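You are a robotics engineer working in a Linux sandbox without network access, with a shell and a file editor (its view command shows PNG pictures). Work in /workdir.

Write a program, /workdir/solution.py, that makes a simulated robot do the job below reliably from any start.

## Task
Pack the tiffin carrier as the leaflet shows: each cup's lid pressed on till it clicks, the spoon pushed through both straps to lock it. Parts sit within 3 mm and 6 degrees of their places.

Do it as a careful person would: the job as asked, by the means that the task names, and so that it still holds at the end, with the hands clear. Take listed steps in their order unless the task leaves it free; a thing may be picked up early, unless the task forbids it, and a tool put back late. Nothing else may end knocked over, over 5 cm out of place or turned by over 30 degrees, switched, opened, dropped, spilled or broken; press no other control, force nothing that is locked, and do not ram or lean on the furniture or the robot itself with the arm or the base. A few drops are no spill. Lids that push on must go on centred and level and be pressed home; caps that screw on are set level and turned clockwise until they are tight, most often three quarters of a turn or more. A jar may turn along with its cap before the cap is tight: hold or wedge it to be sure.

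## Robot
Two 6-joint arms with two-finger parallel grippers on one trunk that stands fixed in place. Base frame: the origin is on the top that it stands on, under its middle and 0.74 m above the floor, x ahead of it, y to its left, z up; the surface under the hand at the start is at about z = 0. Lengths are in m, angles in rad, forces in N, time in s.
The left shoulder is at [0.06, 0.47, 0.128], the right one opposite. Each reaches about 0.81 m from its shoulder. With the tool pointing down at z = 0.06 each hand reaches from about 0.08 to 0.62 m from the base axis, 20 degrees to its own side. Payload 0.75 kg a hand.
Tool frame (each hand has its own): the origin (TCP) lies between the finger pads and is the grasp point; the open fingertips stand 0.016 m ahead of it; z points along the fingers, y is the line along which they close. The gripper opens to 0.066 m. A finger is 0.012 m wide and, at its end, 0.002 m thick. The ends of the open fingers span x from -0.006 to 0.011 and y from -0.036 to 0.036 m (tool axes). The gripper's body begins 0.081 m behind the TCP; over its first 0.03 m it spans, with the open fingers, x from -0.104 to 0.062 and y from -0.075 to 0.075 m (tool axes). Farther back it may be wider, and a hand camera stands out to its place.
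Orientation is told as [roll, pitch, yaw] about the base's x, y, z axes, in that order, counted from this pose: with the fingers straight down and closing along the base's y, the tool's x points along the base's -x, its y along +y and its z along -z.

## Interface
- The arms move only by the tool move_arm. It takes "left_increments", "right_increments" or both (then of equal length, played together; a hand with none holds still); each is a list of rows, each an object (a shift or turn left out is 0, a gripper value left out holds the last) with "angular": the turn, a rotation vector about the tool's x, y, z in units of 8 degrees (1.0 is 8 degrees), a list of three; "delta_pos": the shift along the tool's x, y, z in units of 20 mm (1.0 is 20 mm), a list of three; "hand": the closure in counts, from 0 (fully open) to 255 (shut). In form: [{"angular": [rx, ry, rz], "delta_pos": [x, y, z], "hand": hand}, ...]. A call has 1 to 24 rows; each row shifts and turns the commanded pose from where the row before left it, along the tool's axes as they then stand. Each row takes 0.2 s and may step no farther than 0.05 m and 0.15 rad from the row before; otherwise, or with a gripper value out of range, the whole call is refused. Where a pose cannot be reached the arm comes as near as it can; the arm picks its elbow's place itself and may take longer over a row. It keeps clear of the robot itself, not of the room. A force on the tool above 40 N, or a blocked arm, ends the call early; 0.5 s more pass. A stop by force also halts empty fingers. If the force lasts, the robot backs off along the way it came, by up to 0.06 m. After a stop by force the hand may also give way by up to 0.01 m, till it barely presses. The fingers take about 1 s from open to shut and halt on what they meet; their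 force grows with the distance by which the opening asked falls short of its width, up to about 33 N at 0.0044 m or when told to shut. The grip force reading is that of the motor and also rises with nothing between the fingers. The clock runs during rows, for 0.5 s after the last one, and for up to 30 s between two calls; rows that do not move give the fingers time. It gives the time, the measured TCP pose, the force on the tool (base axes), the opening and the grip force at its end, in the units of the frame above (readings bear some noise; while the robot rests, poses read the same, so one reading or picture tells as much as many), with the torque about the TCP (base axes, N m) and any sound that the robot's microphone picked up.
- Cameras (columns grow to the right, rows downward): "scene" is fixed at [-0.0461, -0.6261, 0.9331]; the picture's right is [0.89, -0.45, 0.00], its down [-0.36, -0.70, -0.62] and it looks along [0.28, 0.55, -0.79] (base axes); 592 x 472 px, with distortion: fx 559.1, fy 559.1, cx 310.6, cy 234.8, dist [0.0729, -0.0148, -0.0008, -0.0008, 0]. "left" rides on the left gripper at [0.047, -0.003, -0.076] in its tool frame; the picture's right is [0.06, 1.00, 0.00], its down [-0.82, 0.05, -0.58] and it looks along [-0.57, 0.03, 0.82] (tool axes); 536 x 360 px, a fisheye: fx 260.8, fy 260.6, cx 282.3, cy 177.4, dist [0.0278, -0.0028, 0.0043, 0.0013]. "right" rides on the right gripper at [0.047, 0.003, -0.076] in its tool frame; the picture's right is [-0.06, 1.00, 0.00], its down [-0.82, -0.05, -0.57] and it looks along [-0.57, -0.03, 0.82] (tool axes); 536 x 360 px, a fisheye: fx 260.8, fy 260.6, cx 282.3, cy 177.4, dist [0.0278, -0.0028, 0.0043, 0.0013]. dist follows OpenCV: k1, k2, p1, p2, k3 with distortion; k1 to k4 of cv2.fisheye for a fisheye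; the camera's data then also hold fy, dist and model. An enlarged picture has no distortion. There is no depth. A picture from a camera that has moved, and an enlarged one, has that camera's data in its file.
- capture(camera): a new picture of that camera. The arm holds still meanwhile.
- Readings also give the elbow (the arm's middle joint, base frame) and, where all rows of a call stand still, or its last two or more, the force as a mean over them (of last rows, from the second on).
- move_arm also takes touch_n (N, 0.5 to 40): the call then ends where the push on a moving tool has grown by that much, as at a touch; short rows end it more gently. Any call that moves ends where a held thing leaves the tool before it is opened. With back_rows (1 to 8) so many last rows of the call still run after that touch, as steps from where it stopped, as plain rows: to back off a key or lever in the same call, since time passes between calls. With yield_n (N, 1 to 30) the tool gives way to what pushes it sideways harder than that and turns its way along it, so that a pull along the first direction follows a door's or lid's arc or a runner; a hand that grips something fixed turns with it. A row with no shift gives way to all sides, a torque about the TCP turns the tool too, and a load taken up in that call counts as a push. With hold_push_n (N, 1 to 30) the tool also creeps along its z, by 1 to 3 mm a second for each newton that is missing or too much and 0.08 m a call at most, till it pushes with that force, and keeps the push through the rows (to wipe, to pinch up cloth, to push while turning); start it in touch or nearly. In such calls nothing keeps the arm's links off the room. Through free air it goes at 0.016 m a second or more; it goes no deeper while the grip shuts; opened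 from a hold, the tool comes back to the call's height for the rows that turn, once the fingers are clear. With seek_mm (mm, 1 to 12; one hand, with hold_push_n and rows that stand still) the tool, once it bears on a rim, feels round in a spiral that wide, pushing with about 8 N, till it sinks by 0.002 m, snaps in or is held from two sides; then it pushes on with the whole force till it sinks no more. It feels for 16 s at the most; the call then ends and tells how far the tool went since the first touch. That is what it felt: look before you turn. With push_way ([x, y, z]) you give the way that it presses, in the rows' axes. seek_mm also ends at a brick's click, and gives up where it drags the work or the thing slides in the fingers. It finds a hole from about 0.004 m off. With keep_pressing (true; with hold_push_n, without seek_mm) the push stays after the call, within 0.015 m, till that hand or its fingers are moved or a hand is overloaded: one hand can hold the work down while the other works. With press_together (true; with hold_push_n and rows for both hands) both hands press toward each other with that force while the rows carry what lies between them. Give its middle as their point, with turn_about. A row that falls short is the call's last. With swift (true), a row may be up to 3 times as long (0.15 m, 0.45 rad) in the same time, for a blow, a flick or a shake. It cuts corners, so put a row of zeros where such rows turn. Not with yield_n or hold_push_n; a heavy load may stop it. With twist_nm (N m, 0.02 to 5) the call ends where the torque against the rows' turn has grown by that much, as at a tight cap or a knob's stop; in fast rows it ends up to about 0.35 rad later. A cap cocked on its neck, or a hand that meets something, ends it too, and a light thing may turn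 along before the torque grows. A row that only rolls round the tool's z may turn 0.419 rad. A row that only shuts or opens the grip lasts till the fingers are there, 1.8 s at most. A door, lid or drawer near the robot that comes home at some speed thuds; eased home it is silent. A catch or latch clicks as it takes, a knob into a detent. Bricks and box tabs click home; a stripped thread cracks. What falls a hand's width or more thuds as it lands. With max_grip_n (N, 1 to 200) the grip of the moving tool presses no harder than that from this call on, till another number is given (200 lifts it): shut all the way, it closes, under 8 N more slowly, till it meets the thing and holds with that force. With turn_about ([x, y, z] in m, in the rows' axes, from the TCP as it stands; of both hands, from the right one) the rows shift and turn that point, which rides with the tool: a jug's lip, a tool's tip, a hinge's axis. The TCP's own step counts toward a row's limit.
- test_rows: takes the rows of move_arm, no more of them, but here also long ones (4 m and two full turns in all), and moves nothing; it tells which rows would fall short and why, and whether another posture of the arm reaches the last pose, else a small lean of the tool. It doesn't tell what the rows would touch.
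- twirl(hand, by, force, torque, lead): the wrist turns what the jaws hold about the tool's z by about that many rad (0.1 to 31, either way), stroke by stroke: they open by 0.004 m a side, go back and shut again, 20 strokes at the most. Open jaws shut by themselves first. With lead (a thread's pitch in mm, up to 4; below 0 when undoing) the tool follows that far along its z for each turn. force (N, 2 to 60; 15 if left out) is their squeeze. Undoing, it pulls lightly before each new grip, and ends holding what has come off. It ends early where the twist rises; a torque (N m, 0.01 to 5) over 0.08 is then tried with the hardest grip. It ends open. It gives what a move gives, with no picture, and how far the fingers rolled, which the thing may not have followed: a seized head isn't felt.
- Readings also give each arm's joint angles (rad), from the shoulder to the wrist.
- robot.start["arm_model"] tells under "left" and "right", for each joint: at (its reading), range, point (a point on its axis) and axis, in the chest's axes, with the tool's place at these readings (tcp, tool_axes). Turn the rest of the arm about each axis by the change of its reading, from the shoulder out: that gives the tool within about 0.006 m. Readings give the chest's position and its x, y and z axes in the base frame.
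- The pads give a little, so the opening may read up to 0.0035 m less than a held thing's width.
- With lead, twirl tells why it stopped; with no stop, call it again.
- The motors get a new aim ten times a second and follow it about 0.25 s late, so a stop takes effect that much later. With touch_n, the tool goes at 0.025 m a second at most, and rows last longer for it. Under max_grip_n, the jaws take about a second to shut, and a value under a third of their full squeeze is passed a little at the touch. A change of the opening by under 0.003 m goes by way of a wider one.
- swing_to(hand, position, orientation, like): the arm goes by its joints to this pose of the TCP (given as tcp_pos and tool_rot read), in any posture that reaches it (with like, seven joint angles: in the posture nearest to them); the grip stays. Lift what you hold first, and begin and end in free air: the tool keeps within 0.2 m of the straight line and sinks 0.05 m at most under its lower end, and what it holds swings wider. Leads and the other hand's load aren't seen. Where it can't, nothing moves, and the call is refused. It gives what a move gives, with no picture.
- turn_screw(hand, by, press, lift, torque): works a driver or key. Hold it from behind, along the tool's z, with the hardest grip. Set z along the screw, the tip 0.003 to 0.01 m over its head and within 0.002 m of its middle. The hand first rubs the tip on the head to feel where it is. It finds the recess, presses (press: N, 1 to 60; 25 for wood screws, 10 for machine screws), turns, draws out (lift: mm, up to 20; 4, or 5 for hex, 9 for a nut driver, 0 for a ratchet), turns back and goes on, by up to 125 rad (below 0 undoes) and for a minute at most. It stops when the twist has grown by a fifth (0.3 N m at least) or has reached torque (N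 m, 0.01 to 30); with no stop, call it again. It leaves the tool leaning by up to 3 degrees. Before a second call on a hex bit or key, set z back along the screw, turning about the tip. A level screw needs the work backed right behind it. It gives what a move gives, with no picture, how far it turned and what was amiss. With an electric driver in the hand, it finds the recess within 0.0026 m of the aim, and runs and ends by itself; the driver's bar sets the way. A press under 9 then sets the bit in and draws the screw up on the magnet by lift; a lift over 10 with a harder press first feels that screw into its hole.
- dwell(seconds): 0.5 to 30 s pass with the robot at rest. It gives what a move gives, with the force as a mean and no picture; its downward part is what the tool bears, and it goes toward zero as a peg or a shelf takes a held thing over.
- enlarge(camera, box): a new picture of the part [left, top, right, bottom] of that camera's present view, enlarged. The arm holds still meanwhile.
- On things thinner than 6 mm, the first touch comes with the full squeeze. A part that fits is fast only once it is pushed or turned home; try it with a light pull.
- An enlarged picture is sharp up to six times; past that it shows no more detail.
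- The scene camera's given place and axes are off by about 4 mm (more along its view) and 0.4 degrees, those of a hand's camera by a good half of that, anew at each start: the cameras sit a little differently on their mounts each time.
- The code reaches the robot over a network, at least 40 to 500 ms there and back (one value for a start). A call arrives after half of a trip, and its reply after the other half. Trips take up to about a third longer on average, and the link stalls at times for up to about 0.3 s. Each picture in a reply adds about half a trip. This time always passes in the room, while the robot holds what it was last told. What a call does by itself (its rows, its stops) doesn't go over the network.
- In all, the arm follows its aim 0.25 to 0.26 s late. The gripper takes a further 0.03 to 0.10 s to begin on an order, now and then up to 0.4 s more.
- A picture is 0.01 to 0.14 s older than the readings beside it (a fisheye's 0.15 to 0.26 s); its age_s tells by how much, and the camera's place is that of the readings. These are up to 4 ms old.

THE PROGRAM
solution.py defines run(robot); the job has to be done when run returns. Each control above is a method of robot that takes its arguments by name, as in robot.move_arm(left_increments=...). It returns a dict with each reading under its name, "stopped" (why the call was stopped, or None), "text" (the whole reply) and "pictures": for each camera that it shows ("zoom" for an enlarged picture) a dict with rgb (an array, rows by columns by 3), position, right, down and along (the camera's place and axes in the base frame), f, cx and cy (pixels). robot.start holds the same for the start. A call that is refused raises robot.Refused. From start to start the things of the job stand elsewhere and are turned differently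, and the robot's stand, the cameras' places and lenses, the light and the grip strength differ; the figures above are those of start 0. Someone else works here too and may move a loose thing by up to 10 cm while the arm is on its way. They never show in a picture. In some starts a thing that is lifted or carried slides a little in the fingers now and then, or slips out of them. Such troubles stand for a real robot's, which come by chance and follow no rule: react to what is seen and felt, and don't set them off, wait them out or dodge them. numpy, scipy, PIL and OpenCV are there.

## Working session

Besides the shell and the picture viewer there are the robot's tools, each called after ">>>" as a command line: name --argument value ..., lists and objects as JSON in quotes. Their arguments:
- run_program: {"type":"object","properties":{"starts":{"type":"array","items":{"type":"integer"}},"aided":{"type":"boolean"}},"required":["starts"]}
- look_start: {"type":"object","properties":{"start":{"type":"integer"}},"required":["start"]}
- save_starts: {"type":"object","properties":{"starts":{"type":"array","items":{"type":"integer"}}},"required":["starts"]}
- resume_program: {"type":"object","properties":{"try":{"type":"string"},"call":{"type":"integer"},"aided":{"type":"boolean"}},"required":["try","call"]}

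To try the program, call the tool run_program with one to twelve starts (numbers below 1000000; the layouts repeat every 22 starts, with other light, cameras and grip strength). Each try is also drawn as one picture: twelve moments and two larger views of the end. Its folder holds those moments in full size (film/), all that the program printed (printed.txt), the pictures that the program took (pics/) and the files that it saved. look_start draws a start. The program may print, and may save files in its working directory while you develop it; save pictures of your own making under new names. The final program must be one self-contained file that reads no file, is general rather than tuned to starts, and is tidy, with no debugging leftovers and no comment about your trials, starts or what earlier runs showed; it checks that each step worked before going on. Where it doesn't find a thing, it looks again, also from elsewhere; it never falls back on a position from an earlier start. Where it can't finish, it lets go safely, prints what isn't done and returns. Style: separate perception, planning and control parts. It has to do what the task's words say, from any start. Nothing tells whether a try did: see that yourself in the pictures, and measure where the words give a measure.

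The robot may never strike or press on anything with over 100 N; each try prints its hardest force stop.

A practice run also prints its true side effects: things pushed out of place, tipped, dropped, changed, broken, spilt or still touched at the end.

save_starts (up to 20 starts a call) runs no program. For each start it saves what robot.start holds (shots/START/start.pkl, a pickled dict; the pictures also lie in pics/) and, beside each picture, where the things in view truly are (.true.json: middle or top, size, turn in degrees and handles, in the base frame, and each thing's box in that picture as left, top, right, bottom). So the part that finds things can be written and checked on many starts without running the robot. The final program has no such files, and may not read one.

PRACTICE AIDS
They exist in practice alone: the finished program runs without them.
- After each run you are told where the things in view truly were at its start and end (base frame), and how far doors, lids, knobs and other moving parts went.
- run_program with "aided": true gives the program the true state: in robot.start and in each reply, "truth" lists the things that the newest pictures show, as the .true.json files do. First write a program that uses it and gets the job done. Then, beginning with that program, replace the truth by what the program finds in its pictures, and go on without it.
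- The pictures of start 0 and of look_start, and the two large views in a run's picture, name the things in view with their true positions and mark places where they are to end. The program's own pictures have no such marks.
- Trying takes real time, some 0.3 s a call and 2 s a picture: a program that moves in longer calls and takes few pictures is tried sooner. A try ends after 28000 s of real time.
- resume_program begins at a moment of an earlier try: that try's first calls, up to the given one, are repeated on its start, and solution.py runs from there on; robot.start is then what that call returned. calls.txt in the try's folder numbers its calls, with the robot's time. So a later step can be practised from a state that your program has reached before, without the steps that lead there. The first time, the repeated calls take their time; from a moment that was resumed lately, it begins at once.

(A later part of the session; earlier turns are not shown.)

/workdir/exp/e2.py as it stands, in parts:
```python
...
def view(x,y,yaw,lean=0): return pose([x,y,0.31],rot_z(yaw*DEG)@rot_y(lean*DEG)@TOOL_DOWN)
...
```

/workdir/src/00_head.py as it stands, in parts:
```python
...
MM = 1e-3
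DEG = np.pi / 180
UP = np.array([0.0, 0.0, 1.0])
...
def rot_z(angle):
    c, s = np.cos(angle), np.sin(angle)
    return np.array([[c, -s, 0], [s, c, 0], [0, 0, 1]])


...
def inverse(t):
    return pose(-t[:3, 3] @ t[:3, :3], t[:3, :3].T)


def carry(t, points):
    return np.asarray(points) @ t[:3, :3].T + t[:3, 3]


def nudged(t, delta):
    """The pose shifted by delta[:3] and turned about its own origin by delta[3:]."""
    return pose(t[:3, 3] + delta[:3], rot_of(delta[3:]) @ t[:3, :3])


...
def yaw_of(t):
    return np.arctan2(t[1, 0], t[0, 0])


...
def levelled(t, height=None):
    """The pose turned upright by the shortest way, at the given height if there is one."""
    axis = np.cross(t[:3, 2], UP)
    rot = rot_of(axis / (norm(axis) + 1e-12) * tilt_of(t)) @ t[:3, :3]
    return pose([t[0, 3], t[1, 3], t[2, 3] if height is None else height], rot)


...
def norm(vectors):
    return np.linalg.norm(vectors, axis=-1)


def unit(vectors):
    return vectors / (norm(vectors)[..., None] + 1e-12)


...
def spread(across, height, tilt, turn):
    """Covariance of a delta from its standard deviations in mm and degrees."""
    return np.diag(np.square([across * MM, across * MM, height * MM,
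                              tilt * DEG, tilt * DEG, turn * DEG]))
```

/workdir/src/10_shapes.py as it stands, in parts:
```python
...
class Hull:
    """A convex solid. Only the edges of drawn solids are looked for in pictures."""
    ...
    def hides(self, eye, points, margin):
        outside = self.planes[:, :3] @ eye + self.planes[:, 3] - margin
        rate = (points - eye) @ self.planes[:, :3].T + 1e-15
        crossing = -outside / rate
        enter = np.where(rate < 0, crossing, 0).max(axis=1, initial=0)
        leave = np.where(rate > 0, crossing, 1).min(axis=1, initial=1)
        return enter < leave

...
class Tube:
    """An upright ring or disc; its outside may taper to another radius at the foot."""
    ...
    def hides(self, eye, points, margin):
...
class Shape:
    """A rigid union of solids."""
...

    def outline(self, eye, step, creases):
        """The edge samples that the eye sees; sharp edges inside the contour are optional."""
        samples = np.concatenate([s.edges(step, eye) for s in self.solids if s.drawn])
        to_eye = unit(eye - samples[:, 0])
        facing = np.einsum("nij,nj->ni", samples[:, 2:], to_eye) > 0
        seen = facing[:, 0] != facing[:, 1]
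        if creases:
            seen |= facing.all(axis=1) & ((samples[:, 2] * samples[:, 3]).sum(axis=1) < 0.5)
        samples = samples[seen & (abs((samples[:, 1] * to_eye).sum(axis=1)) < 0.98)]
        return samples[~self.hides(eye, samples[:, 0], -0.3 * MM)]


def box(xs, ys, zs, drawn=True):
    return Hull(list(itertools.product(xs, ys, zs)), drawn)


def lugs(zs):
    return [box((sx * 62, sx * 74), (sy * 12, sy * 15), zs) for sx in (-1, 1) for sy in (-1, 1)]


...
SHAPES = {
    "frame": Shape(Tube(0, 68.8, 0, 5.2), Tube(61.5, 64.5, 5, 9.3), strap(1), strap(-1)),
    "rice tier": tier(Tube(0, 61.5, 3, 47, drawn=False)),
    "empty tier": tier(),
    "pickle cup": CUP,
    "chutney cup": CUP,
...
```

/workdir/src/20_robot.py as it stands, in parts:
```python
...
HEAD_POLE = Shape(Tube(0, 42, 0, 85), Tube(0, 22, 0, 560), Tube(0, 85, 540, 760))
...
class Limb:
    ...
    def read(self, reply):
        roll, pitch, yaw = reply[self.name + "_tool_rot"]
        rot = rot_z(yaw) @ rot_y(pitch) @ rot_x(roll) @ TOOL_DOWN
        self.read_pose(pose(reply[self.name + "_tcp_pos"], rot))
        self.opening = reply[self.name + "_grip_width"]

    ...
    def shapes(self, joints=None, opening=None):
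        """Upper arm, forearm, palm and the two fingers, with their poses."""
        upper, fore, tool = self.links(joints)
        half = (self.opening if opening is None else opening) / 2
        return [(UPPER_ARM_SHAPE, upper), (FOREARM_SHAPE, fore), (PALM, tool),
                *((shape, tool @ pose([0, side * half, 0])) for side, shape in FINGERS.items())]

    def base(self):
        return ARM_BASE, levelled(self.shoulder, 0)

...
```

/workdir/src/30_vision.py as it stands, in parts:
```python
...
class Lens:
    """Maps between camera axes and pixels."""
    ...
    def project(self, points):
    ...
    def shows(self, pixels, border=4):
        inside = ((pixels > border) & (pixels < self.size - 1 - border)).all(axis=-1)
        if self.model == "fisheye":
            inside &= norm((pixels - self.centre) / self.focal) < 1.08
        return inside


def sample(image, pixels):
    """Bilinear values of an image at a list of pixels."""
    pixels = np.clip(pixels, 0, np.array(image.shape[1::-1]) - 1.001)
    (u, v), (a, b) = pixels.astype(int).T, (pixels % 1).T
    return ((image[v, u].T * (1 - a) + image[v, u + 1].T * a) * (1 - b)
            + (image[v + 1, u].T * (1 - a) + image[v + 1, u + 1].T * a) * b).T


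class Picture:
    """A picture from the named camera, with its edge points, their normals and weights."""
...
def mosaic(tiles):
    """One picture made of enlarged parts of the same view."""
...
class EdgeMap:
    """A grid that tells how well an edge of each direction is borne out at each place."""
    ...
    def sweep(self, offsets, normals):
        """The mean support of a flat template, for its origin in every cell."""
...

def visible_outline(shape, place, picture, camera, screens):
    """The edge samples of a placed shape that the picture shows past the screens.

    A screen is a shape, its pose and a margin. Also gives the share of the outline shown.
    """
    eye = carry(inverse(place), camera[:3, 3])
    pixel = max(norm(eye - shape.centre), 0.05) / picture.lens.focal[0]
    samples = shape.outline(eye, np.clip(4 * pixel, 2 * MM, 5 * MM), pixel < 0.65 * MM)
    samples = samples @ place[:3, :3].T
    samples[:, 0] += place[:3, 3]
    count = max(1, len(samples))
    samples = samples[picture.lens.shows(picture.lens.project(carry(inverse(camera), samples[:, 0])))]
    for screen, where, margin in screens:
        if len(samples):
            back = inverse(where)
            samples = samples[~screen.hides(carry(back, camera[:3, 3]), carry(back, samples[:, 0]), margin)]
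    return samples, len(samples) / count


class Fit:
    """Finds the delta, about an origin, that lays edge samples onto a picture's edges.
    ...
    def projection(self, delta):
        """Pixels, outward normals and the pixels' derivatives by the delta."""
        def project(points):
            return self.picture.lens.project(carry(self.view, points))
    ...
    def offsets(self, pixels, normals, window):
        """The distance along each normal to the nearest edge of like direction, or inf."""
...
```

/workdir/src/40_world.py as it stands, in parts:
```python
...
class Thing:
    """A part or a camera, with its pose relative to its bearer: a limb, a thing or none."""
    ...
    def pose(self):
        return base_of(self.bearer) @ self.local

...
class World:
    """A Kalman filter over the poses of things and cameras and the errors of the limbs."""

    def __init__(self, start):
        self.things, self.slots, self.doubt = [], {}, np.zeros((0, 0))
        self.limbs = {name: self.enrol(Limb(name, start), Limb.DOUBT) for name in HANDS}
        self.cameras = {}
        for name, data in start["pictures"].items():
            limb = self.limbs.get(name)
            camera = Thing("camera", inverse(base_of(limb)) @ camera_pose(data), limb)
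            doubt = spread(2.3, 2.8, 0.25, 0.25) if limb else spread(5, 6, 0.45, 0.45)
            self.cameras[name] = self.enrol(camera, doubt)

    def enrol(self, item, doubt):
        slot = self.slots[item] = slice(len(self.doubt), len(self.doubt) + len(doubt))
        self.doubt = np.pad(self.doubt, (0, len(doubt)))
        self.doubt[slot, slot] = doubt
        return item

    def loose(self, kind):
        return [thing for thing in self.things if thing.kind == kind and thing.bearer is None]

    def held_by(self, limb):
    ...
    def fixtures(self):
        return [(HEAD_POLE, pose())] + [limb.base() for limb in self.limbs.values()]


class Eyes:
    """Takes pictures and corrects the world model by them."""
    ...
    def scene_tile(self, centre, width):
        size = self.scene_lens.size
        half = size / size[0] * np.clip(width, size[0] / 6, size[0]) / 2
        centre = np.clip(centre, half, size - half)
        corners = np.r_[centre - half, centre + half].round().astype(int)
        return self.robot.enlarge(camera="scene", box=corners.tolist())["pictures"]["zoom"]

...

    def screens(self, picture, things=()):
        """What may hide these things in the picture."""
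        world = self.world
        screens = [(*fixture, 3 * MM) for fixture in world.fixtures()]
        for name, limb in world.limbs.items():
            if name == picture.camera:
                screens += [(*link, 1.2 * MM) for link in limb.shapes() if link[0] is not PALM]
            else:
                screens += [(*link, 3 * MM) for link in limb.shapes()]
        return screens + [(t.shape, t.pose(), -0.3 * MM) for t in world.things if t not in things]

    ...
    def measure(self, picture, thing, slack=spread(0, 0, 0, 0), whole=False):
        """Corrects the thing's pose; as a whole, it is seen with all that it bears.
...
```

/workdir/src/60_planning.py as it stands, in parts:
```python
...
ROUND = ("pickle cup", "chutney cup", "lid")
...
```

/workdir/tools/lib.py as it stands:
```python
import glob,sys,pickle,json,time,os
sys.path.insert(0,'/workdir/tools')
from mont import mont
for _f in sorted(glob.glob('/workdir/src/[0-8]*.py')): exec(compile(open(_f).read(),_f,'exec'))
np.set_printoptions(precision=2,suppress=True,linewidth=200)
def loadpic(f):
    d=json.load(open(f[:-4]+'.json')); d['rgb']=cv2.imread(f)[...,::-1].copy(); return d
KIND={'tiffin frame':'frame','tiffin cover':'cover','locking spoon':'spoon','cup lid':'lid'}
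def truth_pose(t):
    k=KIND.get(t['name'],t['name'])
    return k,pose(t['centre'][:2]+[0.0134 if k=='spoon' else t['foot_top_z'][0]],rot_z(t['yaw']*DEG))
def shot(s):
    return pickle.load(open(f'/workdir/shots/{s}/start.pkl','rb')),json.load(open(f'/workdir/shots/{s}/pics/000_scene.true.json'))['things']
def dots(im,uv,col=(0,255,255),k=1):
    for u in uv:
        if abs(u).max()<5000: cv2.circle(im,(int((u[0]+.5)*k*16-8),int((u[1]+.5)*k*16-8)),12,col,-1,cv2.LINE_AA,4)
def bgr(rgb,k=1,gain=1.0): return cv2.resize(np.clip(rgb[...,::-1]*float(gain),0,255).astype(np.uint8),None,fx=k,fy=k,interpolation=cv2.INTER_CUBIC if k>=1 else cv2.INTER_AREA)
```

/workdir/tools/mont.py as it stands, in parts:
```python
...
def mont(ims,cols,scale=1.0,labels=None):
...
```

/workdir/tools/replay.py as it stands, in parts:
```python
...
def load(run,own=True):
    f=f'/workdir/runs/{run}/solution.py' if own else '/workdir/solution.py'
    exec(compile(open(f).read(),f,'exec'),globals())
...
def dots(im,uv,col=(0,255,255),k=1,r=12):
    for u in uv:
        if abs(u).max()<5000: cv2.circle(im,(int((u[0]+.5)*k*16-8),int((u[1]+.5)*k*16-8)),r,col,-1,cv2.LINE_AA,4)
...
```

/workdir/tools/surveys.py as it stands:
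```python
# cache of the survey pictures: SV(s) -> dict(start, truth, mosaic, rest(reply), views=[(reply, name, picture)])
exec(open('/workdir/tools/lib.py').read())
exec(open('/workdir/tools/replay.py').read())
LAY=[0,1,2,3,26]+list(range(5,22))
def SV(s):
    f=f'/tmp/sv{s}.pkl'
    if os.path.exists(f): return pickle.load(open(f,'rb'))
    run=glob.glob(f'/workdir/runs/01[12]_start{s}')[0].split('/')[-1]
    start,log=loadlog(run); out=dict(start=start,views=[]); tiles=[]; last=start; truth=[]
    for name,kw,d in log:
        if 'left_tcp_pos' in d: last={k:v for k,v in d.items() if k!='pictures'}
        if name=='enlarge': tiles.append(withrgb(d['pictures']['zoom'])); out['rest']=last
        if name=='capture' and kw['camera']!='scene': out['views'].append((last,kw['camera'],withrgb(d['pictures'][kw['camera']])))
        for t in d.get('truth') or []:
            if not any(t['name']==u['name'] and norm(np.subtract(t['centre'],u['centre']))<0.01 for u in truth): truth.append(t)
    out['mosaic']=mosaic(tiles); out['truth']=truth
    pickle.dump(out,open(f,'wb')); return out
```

View /workdir/v/a.png

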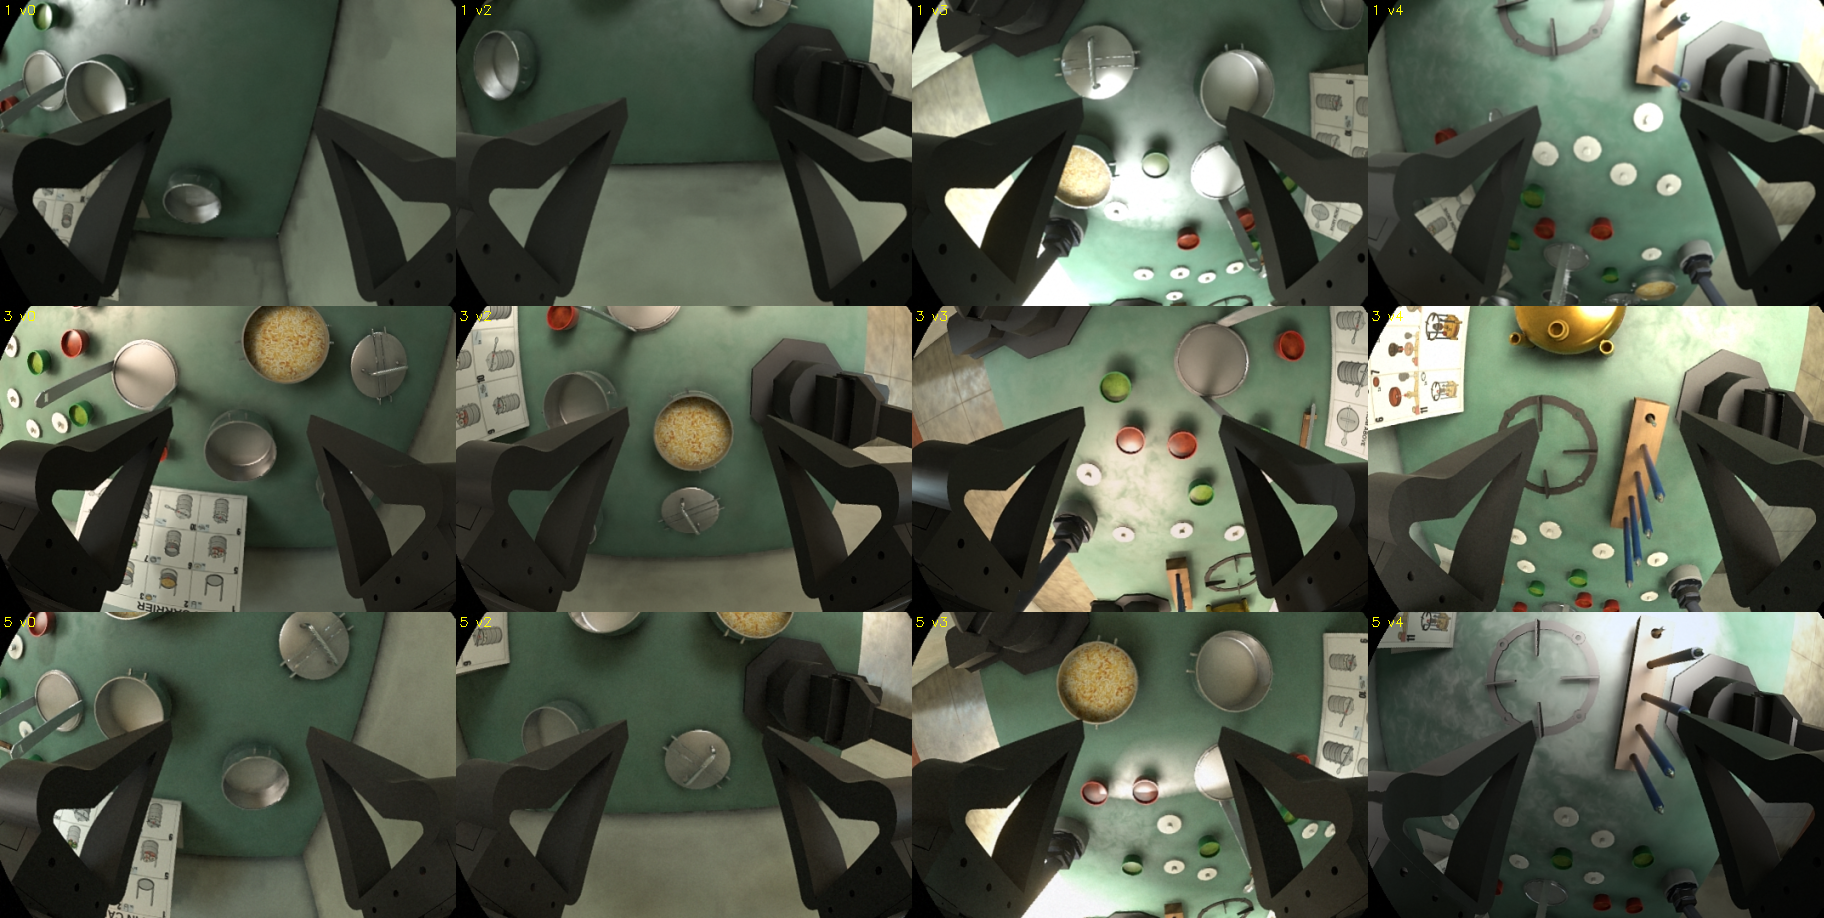

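```bash
cd /workdir && python3 - <<'E'
def sub(f,a,b):
    s=open(f).read(); assert a in s,(f,a); open(f,'w').write(s.replace(a,b))
open('tools/sub.py','w').write('''def sub(f,a,b):
    import glob; f=glob.glob('/workdir/src/%s*'%f)[0] if len(f)==2 else f
    s=open(f).read(); assert s.count(a)==1,(f,s.count(a),a); open(f,'w').write(s.replace(a,b))
''')
f='src/40_world.py'
sub(f,'''    """A Kalman filter over the poses of things and cameras and the errors of the limbs."""

    def __init__(self, start):
        self.things, self.slots, self.doubt = [], {}, np.zeros((0, 0))
''','''    """A Kalman filter over the poses of things and cameras and the errors of the limbs.

    A thing that has gone missing stays among the things, as an obstacle, until it is found.
    """

    def __init__(self, start):
        self.things, self.slots, self.doubt = [], {}, np.zeros((0, 0))
        self.clutter, self.ground = [], []
''')
sub(f,'''            self.cameras[name] = self.enrol(camera, doubt)
''','''            self.cameras[name] = self.enrol(camera, doubt)
        self.missing = [self.enrol(Thing(kind, pose()), np.zeros((6, 6)))
                        for kind, count in KIT.items() for _ in range(count)]
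''')
sub(f,'''    def loose(self, kind):
        return [thing for thing in self.things if thing.kind == kind and thing.bearer is None]
''','''    def known(self):
        return [thing for thing in self.things if not any(map(thing.goes_with, self.missing))]

    def loose(self, kind):
        return [thing for thing in self.known() if thing.kind == kind and thing.bearer is None]

    def lose(self, thing):
        if thing not in self.missing:
            self.missing.append(thing)

    def find(self, thing, place, doubt):
        """Takes a missing thing to be at this place, whatever was known of it before."""
        slot = self.slots[thing]
        self.doubt[slot] = self.doubt[:, slot] = 0
        self.doubt[slot, slot] = doubt
        thing.bearer, thing.local = None, place
        self.missing.remove(thing)
        self.ground.append(carry(place, thing.shape.skin[::12])[:, :2])
        if thing not in self.things:
            self.things.append(thing)
''')
sub(f,'''        return [(HEAD_POLE, pose())] + [limb.base() for limb in self.limbs.values()]''','''        return [(HEAD_POLE, pose())] + [limb.base() for limb in self.limbs.values()] + self.clutter''')
sub(f,'''    def screens(self, picture, things=()):''','''    def overview(self):
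        size = self.scene_lens.size
        return Picture(mosaic([self.scene_tile(size * [u, v], 0.37 * size[0])
                               for u, v in itertools.product((0, 0.5, 1), repeat=2)]), "scene")

    def screens(self, picture, things=(), margin=-0.3 * MM):''')
sub(f,'''(t.shape, t.pose(), -0.3 * MM) for t in world.things if t not in things]''','''(t.shape, t.pose(), margin) for t in world.known() if t not in things]''')
s=open('src/10_shapes.py').read().rstrip('\n')
open('src/10_shapes.py','w').write(s+'''
KIT = {"frame": 1, "rice tier": 1, "empty tier": 2, "pickle cup": 3, "chutney cup": 3, "lid": 6,
       "cover": 1, "spoon": 1, "leaflet": 1}


''')
E
cat > src/50_finder.py <<'E'
# ======================================================================================
# Perception: finding things whose place is not known
#
# A thing's level edges at a few heights are swept over the picture's edges as seen from
# above. Each peak is then tested by its colour and by a fit of the whole outline.
# ======================================================================================

RIMS = {"frame": [9.3, 5.2], "rice tier": [62], "empty tier": [62], "pickle cup": [32],
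        "chutney cup": [32], "lid": [8.8], "cover": [9], "spoon": [0], "leaflet": [0, 260]}
SWEPT_YAWS = {"spoon": np.arange(0, 360, 4) * DEG, "leaflet": np.arange(-40, 40, 1) * DEG}
FACES = {"rice tier": (45, 55), "empty tier": (45, 55), "pickle cup": (25, 24), "chutney cup": (25, 24),
         "lid": (22, 9), "cover": (55, 9), "frame": (55, 5)}


def peaks(scores, distance, count):
    """The columns and rows of the highest local maxima."""
    highest = cv2.dilate(scores, np.ones((2 * distance + 1,) * 2))
    rows, columns = np.nonzero((scores >= highest) & (scores > 0.08))
    return np.c_[columns, rows][np.argsort(-scores[rows, columns])[:count]]


def disc(radius, height, least=0.0):
    """Points spread evenly over a level disc, or over its outer part."""
    share = np.linspace(least, 1, 90) ** 0.5
    angles = 2.4 * np.arange(90)
    return np.c_[radius * share * np.cos(angles), radius * share * np.sin(angles), 0 * share + height] * MM


class Search:
    """Looks for the missing things in one picture."""

    def __init__(self, eyes, picture):
        self.eyes, self.world, self.picture = eyes, eyes.world, picture
        self.camera = self.world.cameras[picture.camera].pose()

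    def run(self, floor=0):
        sightings = [self.verify(kind, self.turned(kind, place))
                     for kind in sorted({thing.kind for thing in self.world.missing})
                     for place in self.candidates(kind, floor) if self.has_colour(kind, place)]
        for score, kind, place in sorted(sightings, key=lambda sighting: -sighting[0]):
            wanted = [thing for thing in self.world.missing if thing.kind == kind]
            if wanted and score > 0 and self.verify(kind, place)[0] > 0:
                thing = min(wanted, key=lambda t: norm(t.pose()[:3, 3] - place[:3, 3]))
                self.world.find(thing, place, spread(10, 6 if kind == "spoon" else 0.1, 0.05, 10))
                self.eyes.measure(self.picture, thing)

    def pixels(self, points):
        return self.picture.lens.project(carry(inverse(self.camera), points))

    def from_above(self, height):
        """The picture's edge points, with normals and weights, as if they all lay at this height."""
        picture, eye = self.picture, self.camera[:3, 3]
        rays = [picture.lens.rays(spots) @ self.camera[:3, :3].T
                for spots in (picture.spots, picture.spots + picture.normals[:, ::-1] * [1, -1])]
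        spots, ahead = (eye[:2] + ray[:, :2] * (height - eye[2]) / np.minimum(ray[:, 2:], -1e-3) for ray in rays)
        return spots, unit(ahead - spots)[:, ::-1] * [1, -1], picture.weights

    def candidates(self, kind, floor):
        shape, yaws = SHAPES[kind], SWEPT_YAWS.get(kind, [0])
        floor += 9 * MM * (kind == "spoon")
        cell = 3.5 * MM if kind in SWEPT_YAWS else max(1.6 * MM, shape.high[1] / 30)
        solids = [s for s in shape.solids if s.drawn and (kind in SWEPT_YAWS or isinstance(s, Tube))]
        samples = np.concatenate([solid.edges(3 * cell) for solid in solids])
        low, high = np.array([-0.15, -0.7]), np.array([0.95, 1.0])
        layers = [(EdgeMap(*self.from_above(floor + height * MM), low, high, cell),
                   samples[(abs(samples[:, 0, 2] - height * MM) < 1.5 * MM) & (abs(samples[:, 1, 2]) < 0.1)])
                  for height in RIMS[kind]]
        best = best_yaw = 0
        for yaw in yaws:
            turned = [(edges, rim[::1 + len(rim) // 70] @ rot_z(yaw).T) for edges, rim in layers]
            scores = np.mean([edges.sweep(rim[:, 0, :2], np.cross(rim[:, 1], UP)) for edges, rim in turned], axis=0)
            best, best_yaw = np.maximum(best, scores), np.where(scores > best, yaw, best_yaw)
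        return [pose([*(low + cell * np.array([u, v])), floor], rot_z(best_yaw[v, u]))
                for u, v in peaks(best, 4, 8 if kind in SWEPT_YAWS else 20 * KIT[kind])]

    def colour(self, points):
        """The median redness, yellowness and brightness, as logarithms, of the points in view."""
        points = unscreened(points[:, None], self.picture, self.camera, self.eyes.screens(self.picture))[:, 0]
        if len(points) < 10:
            return np.full(3, np.nan)
        rgb = sample(self.picture.rgb, self.pixels(points)) + 4
        return np.median(np.log([rgb[:, 0] / rgb[:, 1], rgb[:, 1] / rgb[:, 2], rgb.sum(axis=1)]), axis=1)

    def has_colour(self, kind, place):
        return True

    def turned(self, kind, place):
        """The place with the yaw at which the picture best bears out the lugs or straps."""
        fittings = [solid for solid in SHAPES[kind].solids if isinstance(solid, Hull)]
        if kind in SWEPT_YAWS or not fittings:
            return place
        picture, shape = self.picture, SHAPES[kind]
        pixel = norm(place[:3, 3] - self.camera[:3, 3]) / picture.lens.focal[0]
        centre = self.pixels(carry(place, shape.centre))
        reach = 1.6 * shape.radius / pixel
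        edges = EdgeMap(picture.spots, picture.normals, picture.weights, centre - reach, centre + reach,
                        max(1, (2.5 if kind == "frame" else 1.2) * MM / pixel))

        def support(option):
            samples = shape.outline(carry(inverse(option), self.camera[:3, 3]), 3 * MM, False, fittings)
            spots, ahead = (self.pixels(carry(option, samples[:, 0] + samples[:, 1] * d)) for d in (0, MM))
            return (edges.support(spots, (ahead - spots)[:, ::-1] * [1, -1]) - 0.05).sum()

        return max((place @ pose(rot=rot_z(yaw * DEG)) for yaw in range(0, 180, 2)), key=support)

    def verify(self, kind, place):
        """How far the picture bears out a thing there (above zero if it does), with its fitted place."""
        screens = self.eyes.screens(self.picture, margin=2 * MM)
        samples, share = visible_outline(SHAPES[kind], place, self.picture, self.camera, screens)
        if len(samples) < 16 or share < 0.4:
            return -1, kind, place
        fit = Fit(self.picture, self.camera, samples, place[:3, 3], spread(3, 1, 0.5, 2))
        self.last = fit, share
        return fit.quality - 0.5 - 0.2 * (1 - share), kind, levelled(nudged(place, fit.delta), place[2, 3])


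E
python3 - <<'E'
exec(open('/workdir/tools/sub.py').read())
sub('10','''    def outline(self, eye, step, creases):
        """The edge samples that the eye sees; sharp edges inside the contour are optional."""
        samples = np.concatenate([s.edges(step, eye) for s in self.solids if s.drawn])''','''    def outline(self, eye, step, creases, solids=None):
        """The edge samples that the eye sees; sharp edges inside the contour are optional."""
        samples = np.concatenate([s.edges(step, eye) for s in solids or self.solids if s.drawn])''')
sub('30','''def visible_outline(shape, place, picture, camera, screens):
    """The edge samples of a placed shape that the picture shows past the screens.

    A screen is a shape, its pose and a margin. Also gives the share of the outline shown.
    """
''','''def unscreened(samples, picture, camera, screens):
    """The samples that the picture shows past the screens: shapes with their poses and margins."""
    samples = samples[picture.lens.shows(picture.lens.project(carry(inverse(camera), samples[:, 0])))]
    for screen, where, margin in screens:
        if len(samples):
            back = inverse(where)
            samples = samples[~screen.hides(carry(back, camera[:3, 3]), carry(back, samples[:, 0]), margin)]
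    return samples


def visible_outline(shape, place, picture, camera, screens):
    """The edge samples of a placed shape that the picture shows, and their share of its outline."""
''')
sub('30','''    count = max(1, len(samples))
    samples = samples[picture.lens.shows(picture.lens.project(carry(inverse(camera), samples[:, 0])))]
    for screen, where, margin in screens:
        if len(samples):
            back = inverse(where)
            samples = samples[~screen.hides(carry(back, camera[:3, 3]), carry(back, samples[:, 0]), margin)]
    return samples, len(samples) / count
''','''    shown = unscreened(samples, picture, camera, screens)
    return shown, len(shown) / max(1, len(samples))
''')
E
cat > exp/f1.py <<'E'
exec(open('/workdir/tools/surveys.py').read())
from multiprocessing import Pool
cv2.setNumThreads(1)
class R0: pass
def setup(d):
    r=R0(); r.start=d['start']; w=World(r.start); e=Eyes(r,w)
    for l in w.limbs.values(): l.read(d['rest'])
    return w,e
def label(d,kind,place):
    best=(999,0)
    for t in d['truth']:
        k,T=truth_pose(t)
        if k==kind:
            per=360 if k=='spoon' else 180
            best=min(best,(norm(T[:2,3]-place[:2,3])*1e3,((yaw_of(place)-yaw_of(T))/DEG+per/2)%per-per/2))
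    return best
def one(s):
    d=SV(s); w,e=setup(d); pic=Picture(d['mosaic'],'scene'); S=Search(e,pic); out=[]; tt=[0,0,0]
    for kind in KIT:
        t0=time.time(); c=S.candidates(kind,0); tt[0]+=time.time()-t0
        for i,p in enumerate(c[:30 if kind in ROUND else 8]):
            t0=time.time(); p=S.turned(kind,p); t1=time.time(); sc,_,p=S.verify(kind,p); tt[1]+=t1-t0; tt[2]+=time.time()-t1
            if sc==-1: continue
            col=sur=np.zeros(3)
            if kind in FACES:
                col=S.colour(carry(p,disc(*FACES[kind]))); sur=S.colour(carry(p,disc(FACES[kind][0]+40,0,0.6)))
            out.append((s,kind,i,S.last[0].quality,S.last[1],*label(d,kind,p),col,sur,p))
    print(s,np.round(tt,1),end='; ',flush=True)
    return out
if __name__=='__main__':
    res=sum(Pool(2).map(one,LAY),[]); pickle.dump(res,open('/tmp/f1.pkl','wb'))
E
time OMP_NUM_THREADS=1 OPENBLAS_NUM_THREADS=1 python3 exp/f1.py
```

```text
3 [1.4 2.6 2. ]; 0 [1.4 2.6 2.3]; 26 [1.3 2.5 1.5]; 1 [1.3 2.5 2. ]; 5 [1.3 2.5 2.3]; 2 [1.4 2.5 2.2]; 6 [1.3 2.5 1.8]; 9 [1.3 2.5 2.2]; 7 [1.4 2.6 2.4]; 10 [1.4 2.6 2. ]; 11 [1.4 2.6 1.1]; 8 [1.4 2.6 1.8]; 12 [1.3 2.6 1.7]; 15 [1.4 2.6 2.3]; 13 [1.5 2.7 2.3]; 16 [1.5 2.7 2. ]; 14 [1.5 2.7 1.5]; 17 [1.4 2.7 2.6]; 18 [1.5 2.8 2.1]; 21 [1.4 2.7 1.8]; 19 [1.5 2.8 2. ]; 20 [1.4 2.8 2.4]; 
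real	1m19.631s
user	2m23.965s
sys	0m1.020s
```

```bash
cd /workdir && cat > exp/f2.py <<'E'
import pickle,numpy as np
np.set_printoptions(precision=2,suppress=True,linewidth=220)
res=pickle.load(open('/tmp/f1.pkl','rb'))
P=lambda a:np.nanpercentile(a,[0,5,50,95,100])
for kind in dict.fromkeys(r[1] for r in res):
    rs=[r for r in res if r[1]==kind]
    tr={}
    for r in rs:
        if r[5]<30 or kind=='leaflet' or (kind=='lid' and r[3]>.6 and abs(r[7][0])<.2):
            k=next((k for k in tr if k[0]==r[0] and (kind=='leaflet' or np.linalg.norm(tr[k][9][:2,3]-r[9][:2,3])<.045)),(r[0],r[2]))
            if k not in tr or tr[k][3]<r[3]: tr[k]=r
    t=list(tr.values()); f=sorted([r for r in rs if all(r[0]!=u[0] or np.linalg.norm(u[9][:2,3]-r[9][:2,3])>.03 for u in t)],key=lambda r:-r[3])
    print(kind,len(t),'rank',max(r[2] for r in t),'q',P([r[3] for r in t]),'false q',np.array([r[3] for r in f[:5]]))
    if 'cup' not in kind and kind!='lid': print('   yaw bad',[(r[0],round(r[6]),round(r[3],2)) for r in t if abs(r[6])>4])
    if kind not in('spoon','leaflet'):
        c=np.array([r[7] for r in t]); s=np.array([r[8] for r in t])
        print('   red',P(c[:,0]),'yel',P(c[:,1]),'dbr',P(c[:,2]-s[:,2]),'sur',P(s[:,0]))
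E
python3 exp/f2.py
```

```text
frame 21 rank 3 q [0.67 0.7  0.81 0.86 0.88] false q [0.57 0.55 0.5  0.49 0.47]
   yaw bad [(20, -42, np.float64(0.7))]
   red [-0.11 -0.1  -0.03  0.03  0.04] yel [0.01 0.02 0.1  0.16 0.18] dbr [-0.21 -0.11  0.04  0.2   0.27] sur [-0.35 -0.32 -0.26 -0.2  -0.19]
rice tier 19 rank 4 q [0.58 0.58 0.85 0.93 0.95] false q [0.96 0.95 0.95 0.94 0.93]
   yaw bad [(3, -31, np.float64(0.59)), (12, -24, np.float64(0.92)), (13, 6, np.float64(0.84))]
   red [-0.01  0.02  0.11  0.18  0.2 ] yel [-0.02  0.33  0.43  0.54  0.55] dbr [0.12 0.19 0.52 0.58 0.62] sur [-0.35 -0.33 -0.25 -0.13 -0.03]
empty tier 37 rank 4 q [0.38 0.71 0.85 0.95 0.96] false q [0.95 0.93 0.93 0.92 0.92]
   yaw bad [(17, -24, np.float64(0.76))]
   red [-0.08 -0.08  0.    0.05  0.06] yel [-0.01 -0.    0.1   0.15  0.17] dbr [0.08 0.14 0.37 0.75 0.84] sur [-0.34 -0.3  -0.22 -0.08 -0.02]
pickle cup 63 rank 20 q [0.19 0.85 0.96 1.   1.  ] false q [1.   0.99 0.99 0.98 0.98]
   red [0.01 0.8  0.97 1.08 1.18] yel [-0.02  0.48  0.62  0.8   0.84] dbr [-0.65 -0.62 -0.45 -0.35  0.13] sur [-0.36 -0.34 -0.25 -0.18 -0.07]
chutney cup 62 rank 28 q [0.46 0.7  0.92 0.98 1.  ] false q [1. 1. 1. 1. 1.]
   red [-0.39 -0.36 -0.25 -0.18 -0.06] yel [-0.04  0.84  1.    1.08  1.15] dbr [-0.47 -0.36 -0.19 -0.14 -0.12] sur [-0.38 -0.35 -0.25 -0.17 -0.15]
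lid 142 rank 24 q [0.6  0.66 0.91 0.95 0.97] false q [0.82 0.78 0.76 0.76 0.75]
   red [-0.2  -0.07  0.02  0.09  0.14] yel [0.   0.02 0.11 0.48 1.13] dbr [-0.26 -0.1   0.65  0.72  0.75] sur [-0.36 -0.34 -0.24 -0.16  0.06]
cover 13 rank 7 q [0.55 0.58 0.74 0.79 0.8 ] false q [0.57 0.51 0.5  0.5  0.5 ]
   yaw bad []
   red [-0.1  -0.09 -0.05  0.03  0.03] yel [0.03 0.04 0.12 0.17 0.18] dbr [-0.01  0.07  0.23  0.39  0.44] sur [-0.36 -0.33 -0.25 -0.19 -0.17]
spoon 22 rank 0 q [0.8  0.82 0.87 0.92 0.94] false q [0.7  0.7  0.68 0.65 0.64]
   yaw bad []
leaflet 22 rank 2 q [0.7  0.79 0.87 0.93 0.93] false q [0.68 0.65 0.65 0.64 0.63]
   yaw bad []
```

```bash
cd /workdir && cat > exp/f3.py <<'E'
exec(open('/workdir/exp/f1.py').read().split("def one")[0])
ims=[];lab=[]
for s in LAY:
    d=SV(s); w,e=setup(d); pic=Picture(d['mosaic'],'scene'); S=Search(e,pic)
    for kind in ('cover',)+(('frame',) if s in(20,) else ()):
        T=[truth_pose(t)[1] for t in d['truth'] if truth_pose(t)[0]==kind][0]
        c=S.candidates(kind,0); rk=[i for i,p in enumerate(c) if norm(p[:2,3]-T[:2,3])<.03]
        sm,share=visible_outline(SHAPES[kind],T,pic,S.camera,e.screens(pic))
        c0=S.pixels(carry(T,SHAPES[kind].centre)); h=85 if kind=='cover' else 200; k=150/h
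        im=cv2.warpAffine(pic.rgb,np.c_[np.eye(2)*k,150-c0*k],(300,300),flags=cv2.INTER_CUBIC); im=bgr(im,1,min(3,220/np.percentile(im,99))); q=0
        if len(sm)>16:
            fit=Fit(pic,S.camera,sm,T[:3,3],spread(10,1,.5,1)); px=(fit.projection(fit.delta)[0]-c0)*k+150; q=fit.quality
            dots(im,px[fit.hits>0]); dots(im,px[fit.hits==0],(255,0,255))
        ims.append(im); lab.append(f'{s} sh{share:.2f} q{q:.2f} {rk}')
cv2.imwrite('/workdir/v/a.png',mont(ims,6,1,lab))
E
python3 exp/f3.py
```

```text
(no output)
```

View /workdir/v/a.png

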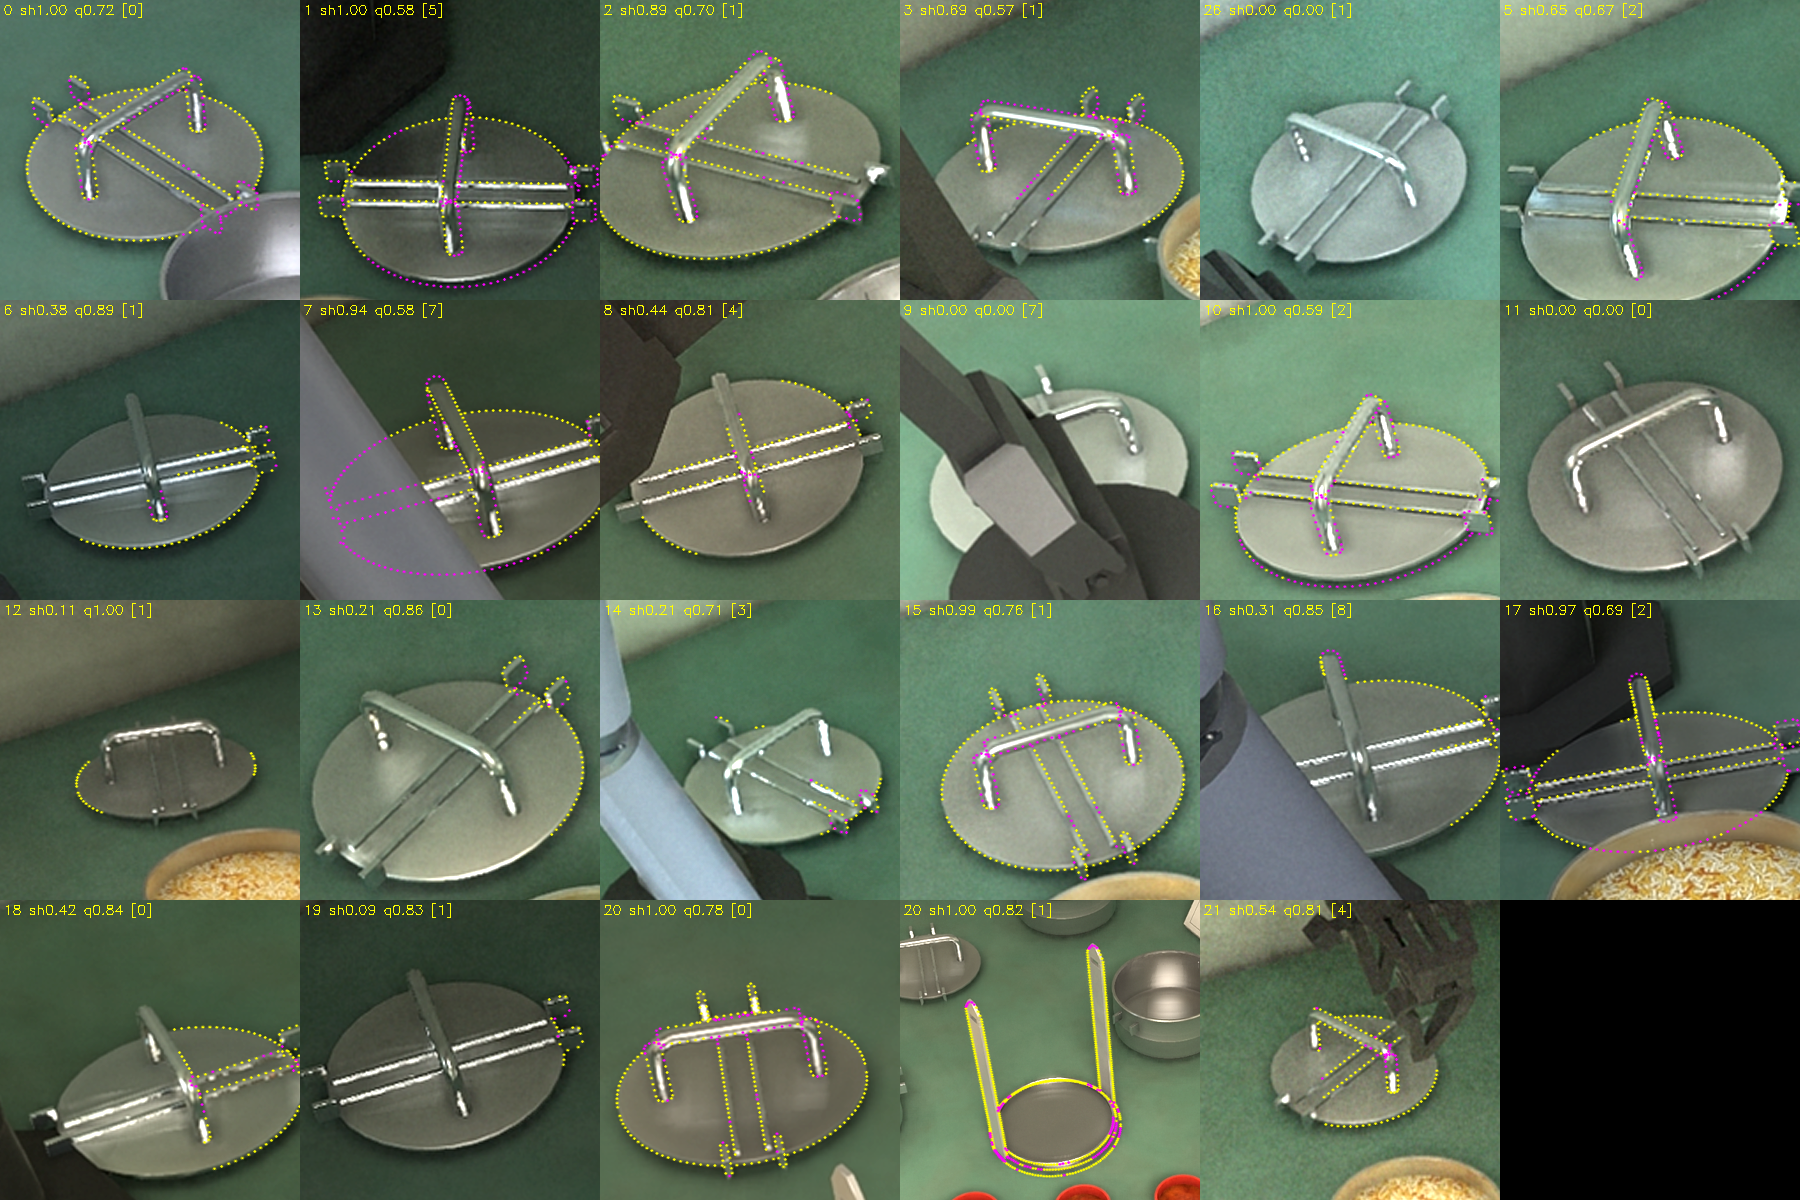

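```bash
cd /workdir && cat > exp/f4.py <<'E'
exec(open('/workdir/exp/f1.py').read().split("def one")[0])
ims=[];lab=[]
for s in (3,8,12,14,21,26):
    d=SV(s); w,e=setup(d); pic=Picture(d['mosaic'],'scene'); S=Search(e,pic)
    im=bgr(pic.rgb[:,:900],0.5,1.5)
    for sh,T in [(HEAD_POLE,pose())]+w.limbs['left'].shapes()+[w.limbs['left'].base()]:
        sm,_=visible_outline(sh,T,pic,S.camera,[]); dots(im,S.pixels(sm[::2,0]),k=0.5)
    for z in np.arange(0.1,0.8,0.1):
        u=S.pixels(UP*z)*.5; cv2.putText(im,'.%d'%round(z*10),tuple(u.astype(int).tolist()),0,.5,(0,0,255),2)
    ims.append(cv2.resize(im,(450,634))); lab.append(str(s))
cv2.imwrite('/workdir/v/a.png',mont(ims,3,1,lab))
E
python3 exp/f4.py
cat > exp/f5.py <<'E'
exec(open('/workdir/exp/f1.py').read().split("def one")[0])
def mk(p):
    r=p['r']; ring=[(r*np.cos(a),r*np.sin(a)) for a in np.arange(10)*np.pi/5]
    bar=Hull([(u,y,p['bz']+v) for u,v in ring for y in (-p['by'],p['by'])])
    legs=[Hull([(u,s*y+v,z) for u,v in ring for y,z in ((p['ly'],9),(p['ly2'],38))]) for s in (-1,1)]
    rails=[box((-p['rx'],p['rx']),(s*p['r0'],s*p['r1']),(8,p['rz'])) for s in (-1,1)]
    return Shape(Tube(0,p['R'],p['z0'],p['z1']),Tube(0,60.5,0,6,drawn=False),bar,*legs,*rails,*lugs((p['l0'],p['l1'])))
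p=dict(r=4.3,bz=45.5,by=36,ly=40,ly2=40,rx=50,r0=6.5,r1=9,rz=12,R=64.2,z0=7,z1=9,l0=8,l1=20)
data=[]
for s in (0,1,2,26,5,6,10,11,13,15,18,19,20):
    d=SV(s); w,e=setup(d); T=[truth_pose(t)[1] for t in d['truth'] if truth_pose(t)[0]=='cover'][0]
    m=d['mosaic']; cam=w.cameras['scene'].pose(); c=Lens(m).project(carry(inverse(cam),T[:3,3])).astype(int)-130
    pic=Picture(dict(m,rgb=m['rgb'][c[1]:c[1]+260,c[0]:c[0]+260],cx=m['cx']-c[0],cy=m['cy']-c[1]),'scene')
    sm,_=visible_outline(mk(p),T,pic,cam,[]); T=nudged(T,Fit(pic,cam,sm,T[:3,3],spread(10,4,.5,1)).delta); data.append((pic,cam,T))
def score(p):
    sh=mk(p); q=[]
    for pic,cam,T in data:
        sm,_=visible_outline(sh,T,pic,cam,[]); f=Fit.__new__(Fit); f.search=lambda:None; f.__init__(pic,cam,sm,T[:3,3],spread(2,2,.3,1))
        px,n,_=f.projection(f.delta); o,st=f.offsets(px,n,2.0); q.append((np.exp(-(np.minimum(abs(o),9)/0.8)**2/2)*st).mean())
    return np.mean(q)
best=score(p); print(best)
for step in (1,.5,.5,.25):
    for k in p:
        for sg in (-1,1):
            q=dict(p,**{k:p[k]+sg*step})
            if q['z0']<q['z1']-.4 and q['r0']<q['r1']-.4:
                v=score(q)
                if v>best: best,p=v,q; break
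    print(round(best,3),p)
E
python3 exp/f5.py
```

```text
0.6174643725797764
0.687 {'r': 3.3, 'bz': 45.5, 'by': 35, 'ly': 39, 'ly2': 39, 'rx': 49, 'r0': 6.5, 'r1': 9, 'rz': 11, 'R': 64.2, 'z0': 8, 'z1': 10, 'l0': 9, 'l1': 20}
0.706 {'r': 2.8, 'bz': 46.0, 'by': 35.5, 'ly': 38.5, 'ly2': 38.5, 'rx': 49, 'r0': 7.0, 'r1': 9, 'rz': 11, 'R': 64.2, 'z0': 8.5, 'z1': 10, 'l0': 9, 'l1': 19.5}
0.714 {'r': 2.8, 'bz': 46.5, 'by': 35.0, 'ly': 38.0, 'ly2': 38.5, 'rx': 49, 'r0': 6.5, 'r1': 9, 'rz': 11, 'R': 64.2, 'z0': 8.5, 'z1': 10, 'l0': 9, 'l1': 20.0}
0.724 {'r': 3.05, 'bz': 46.75, 'by': 34.75, 'ly': 38.0, 'ly2': 38.5, 'rx': 49, 'r0': 6.75, 'r1': 9.25, 'rz': 11, 'R': 63.95, 'z0': 8.5, 'z1': 10, 'l0': 8.75, 'l1': 19.75}
```

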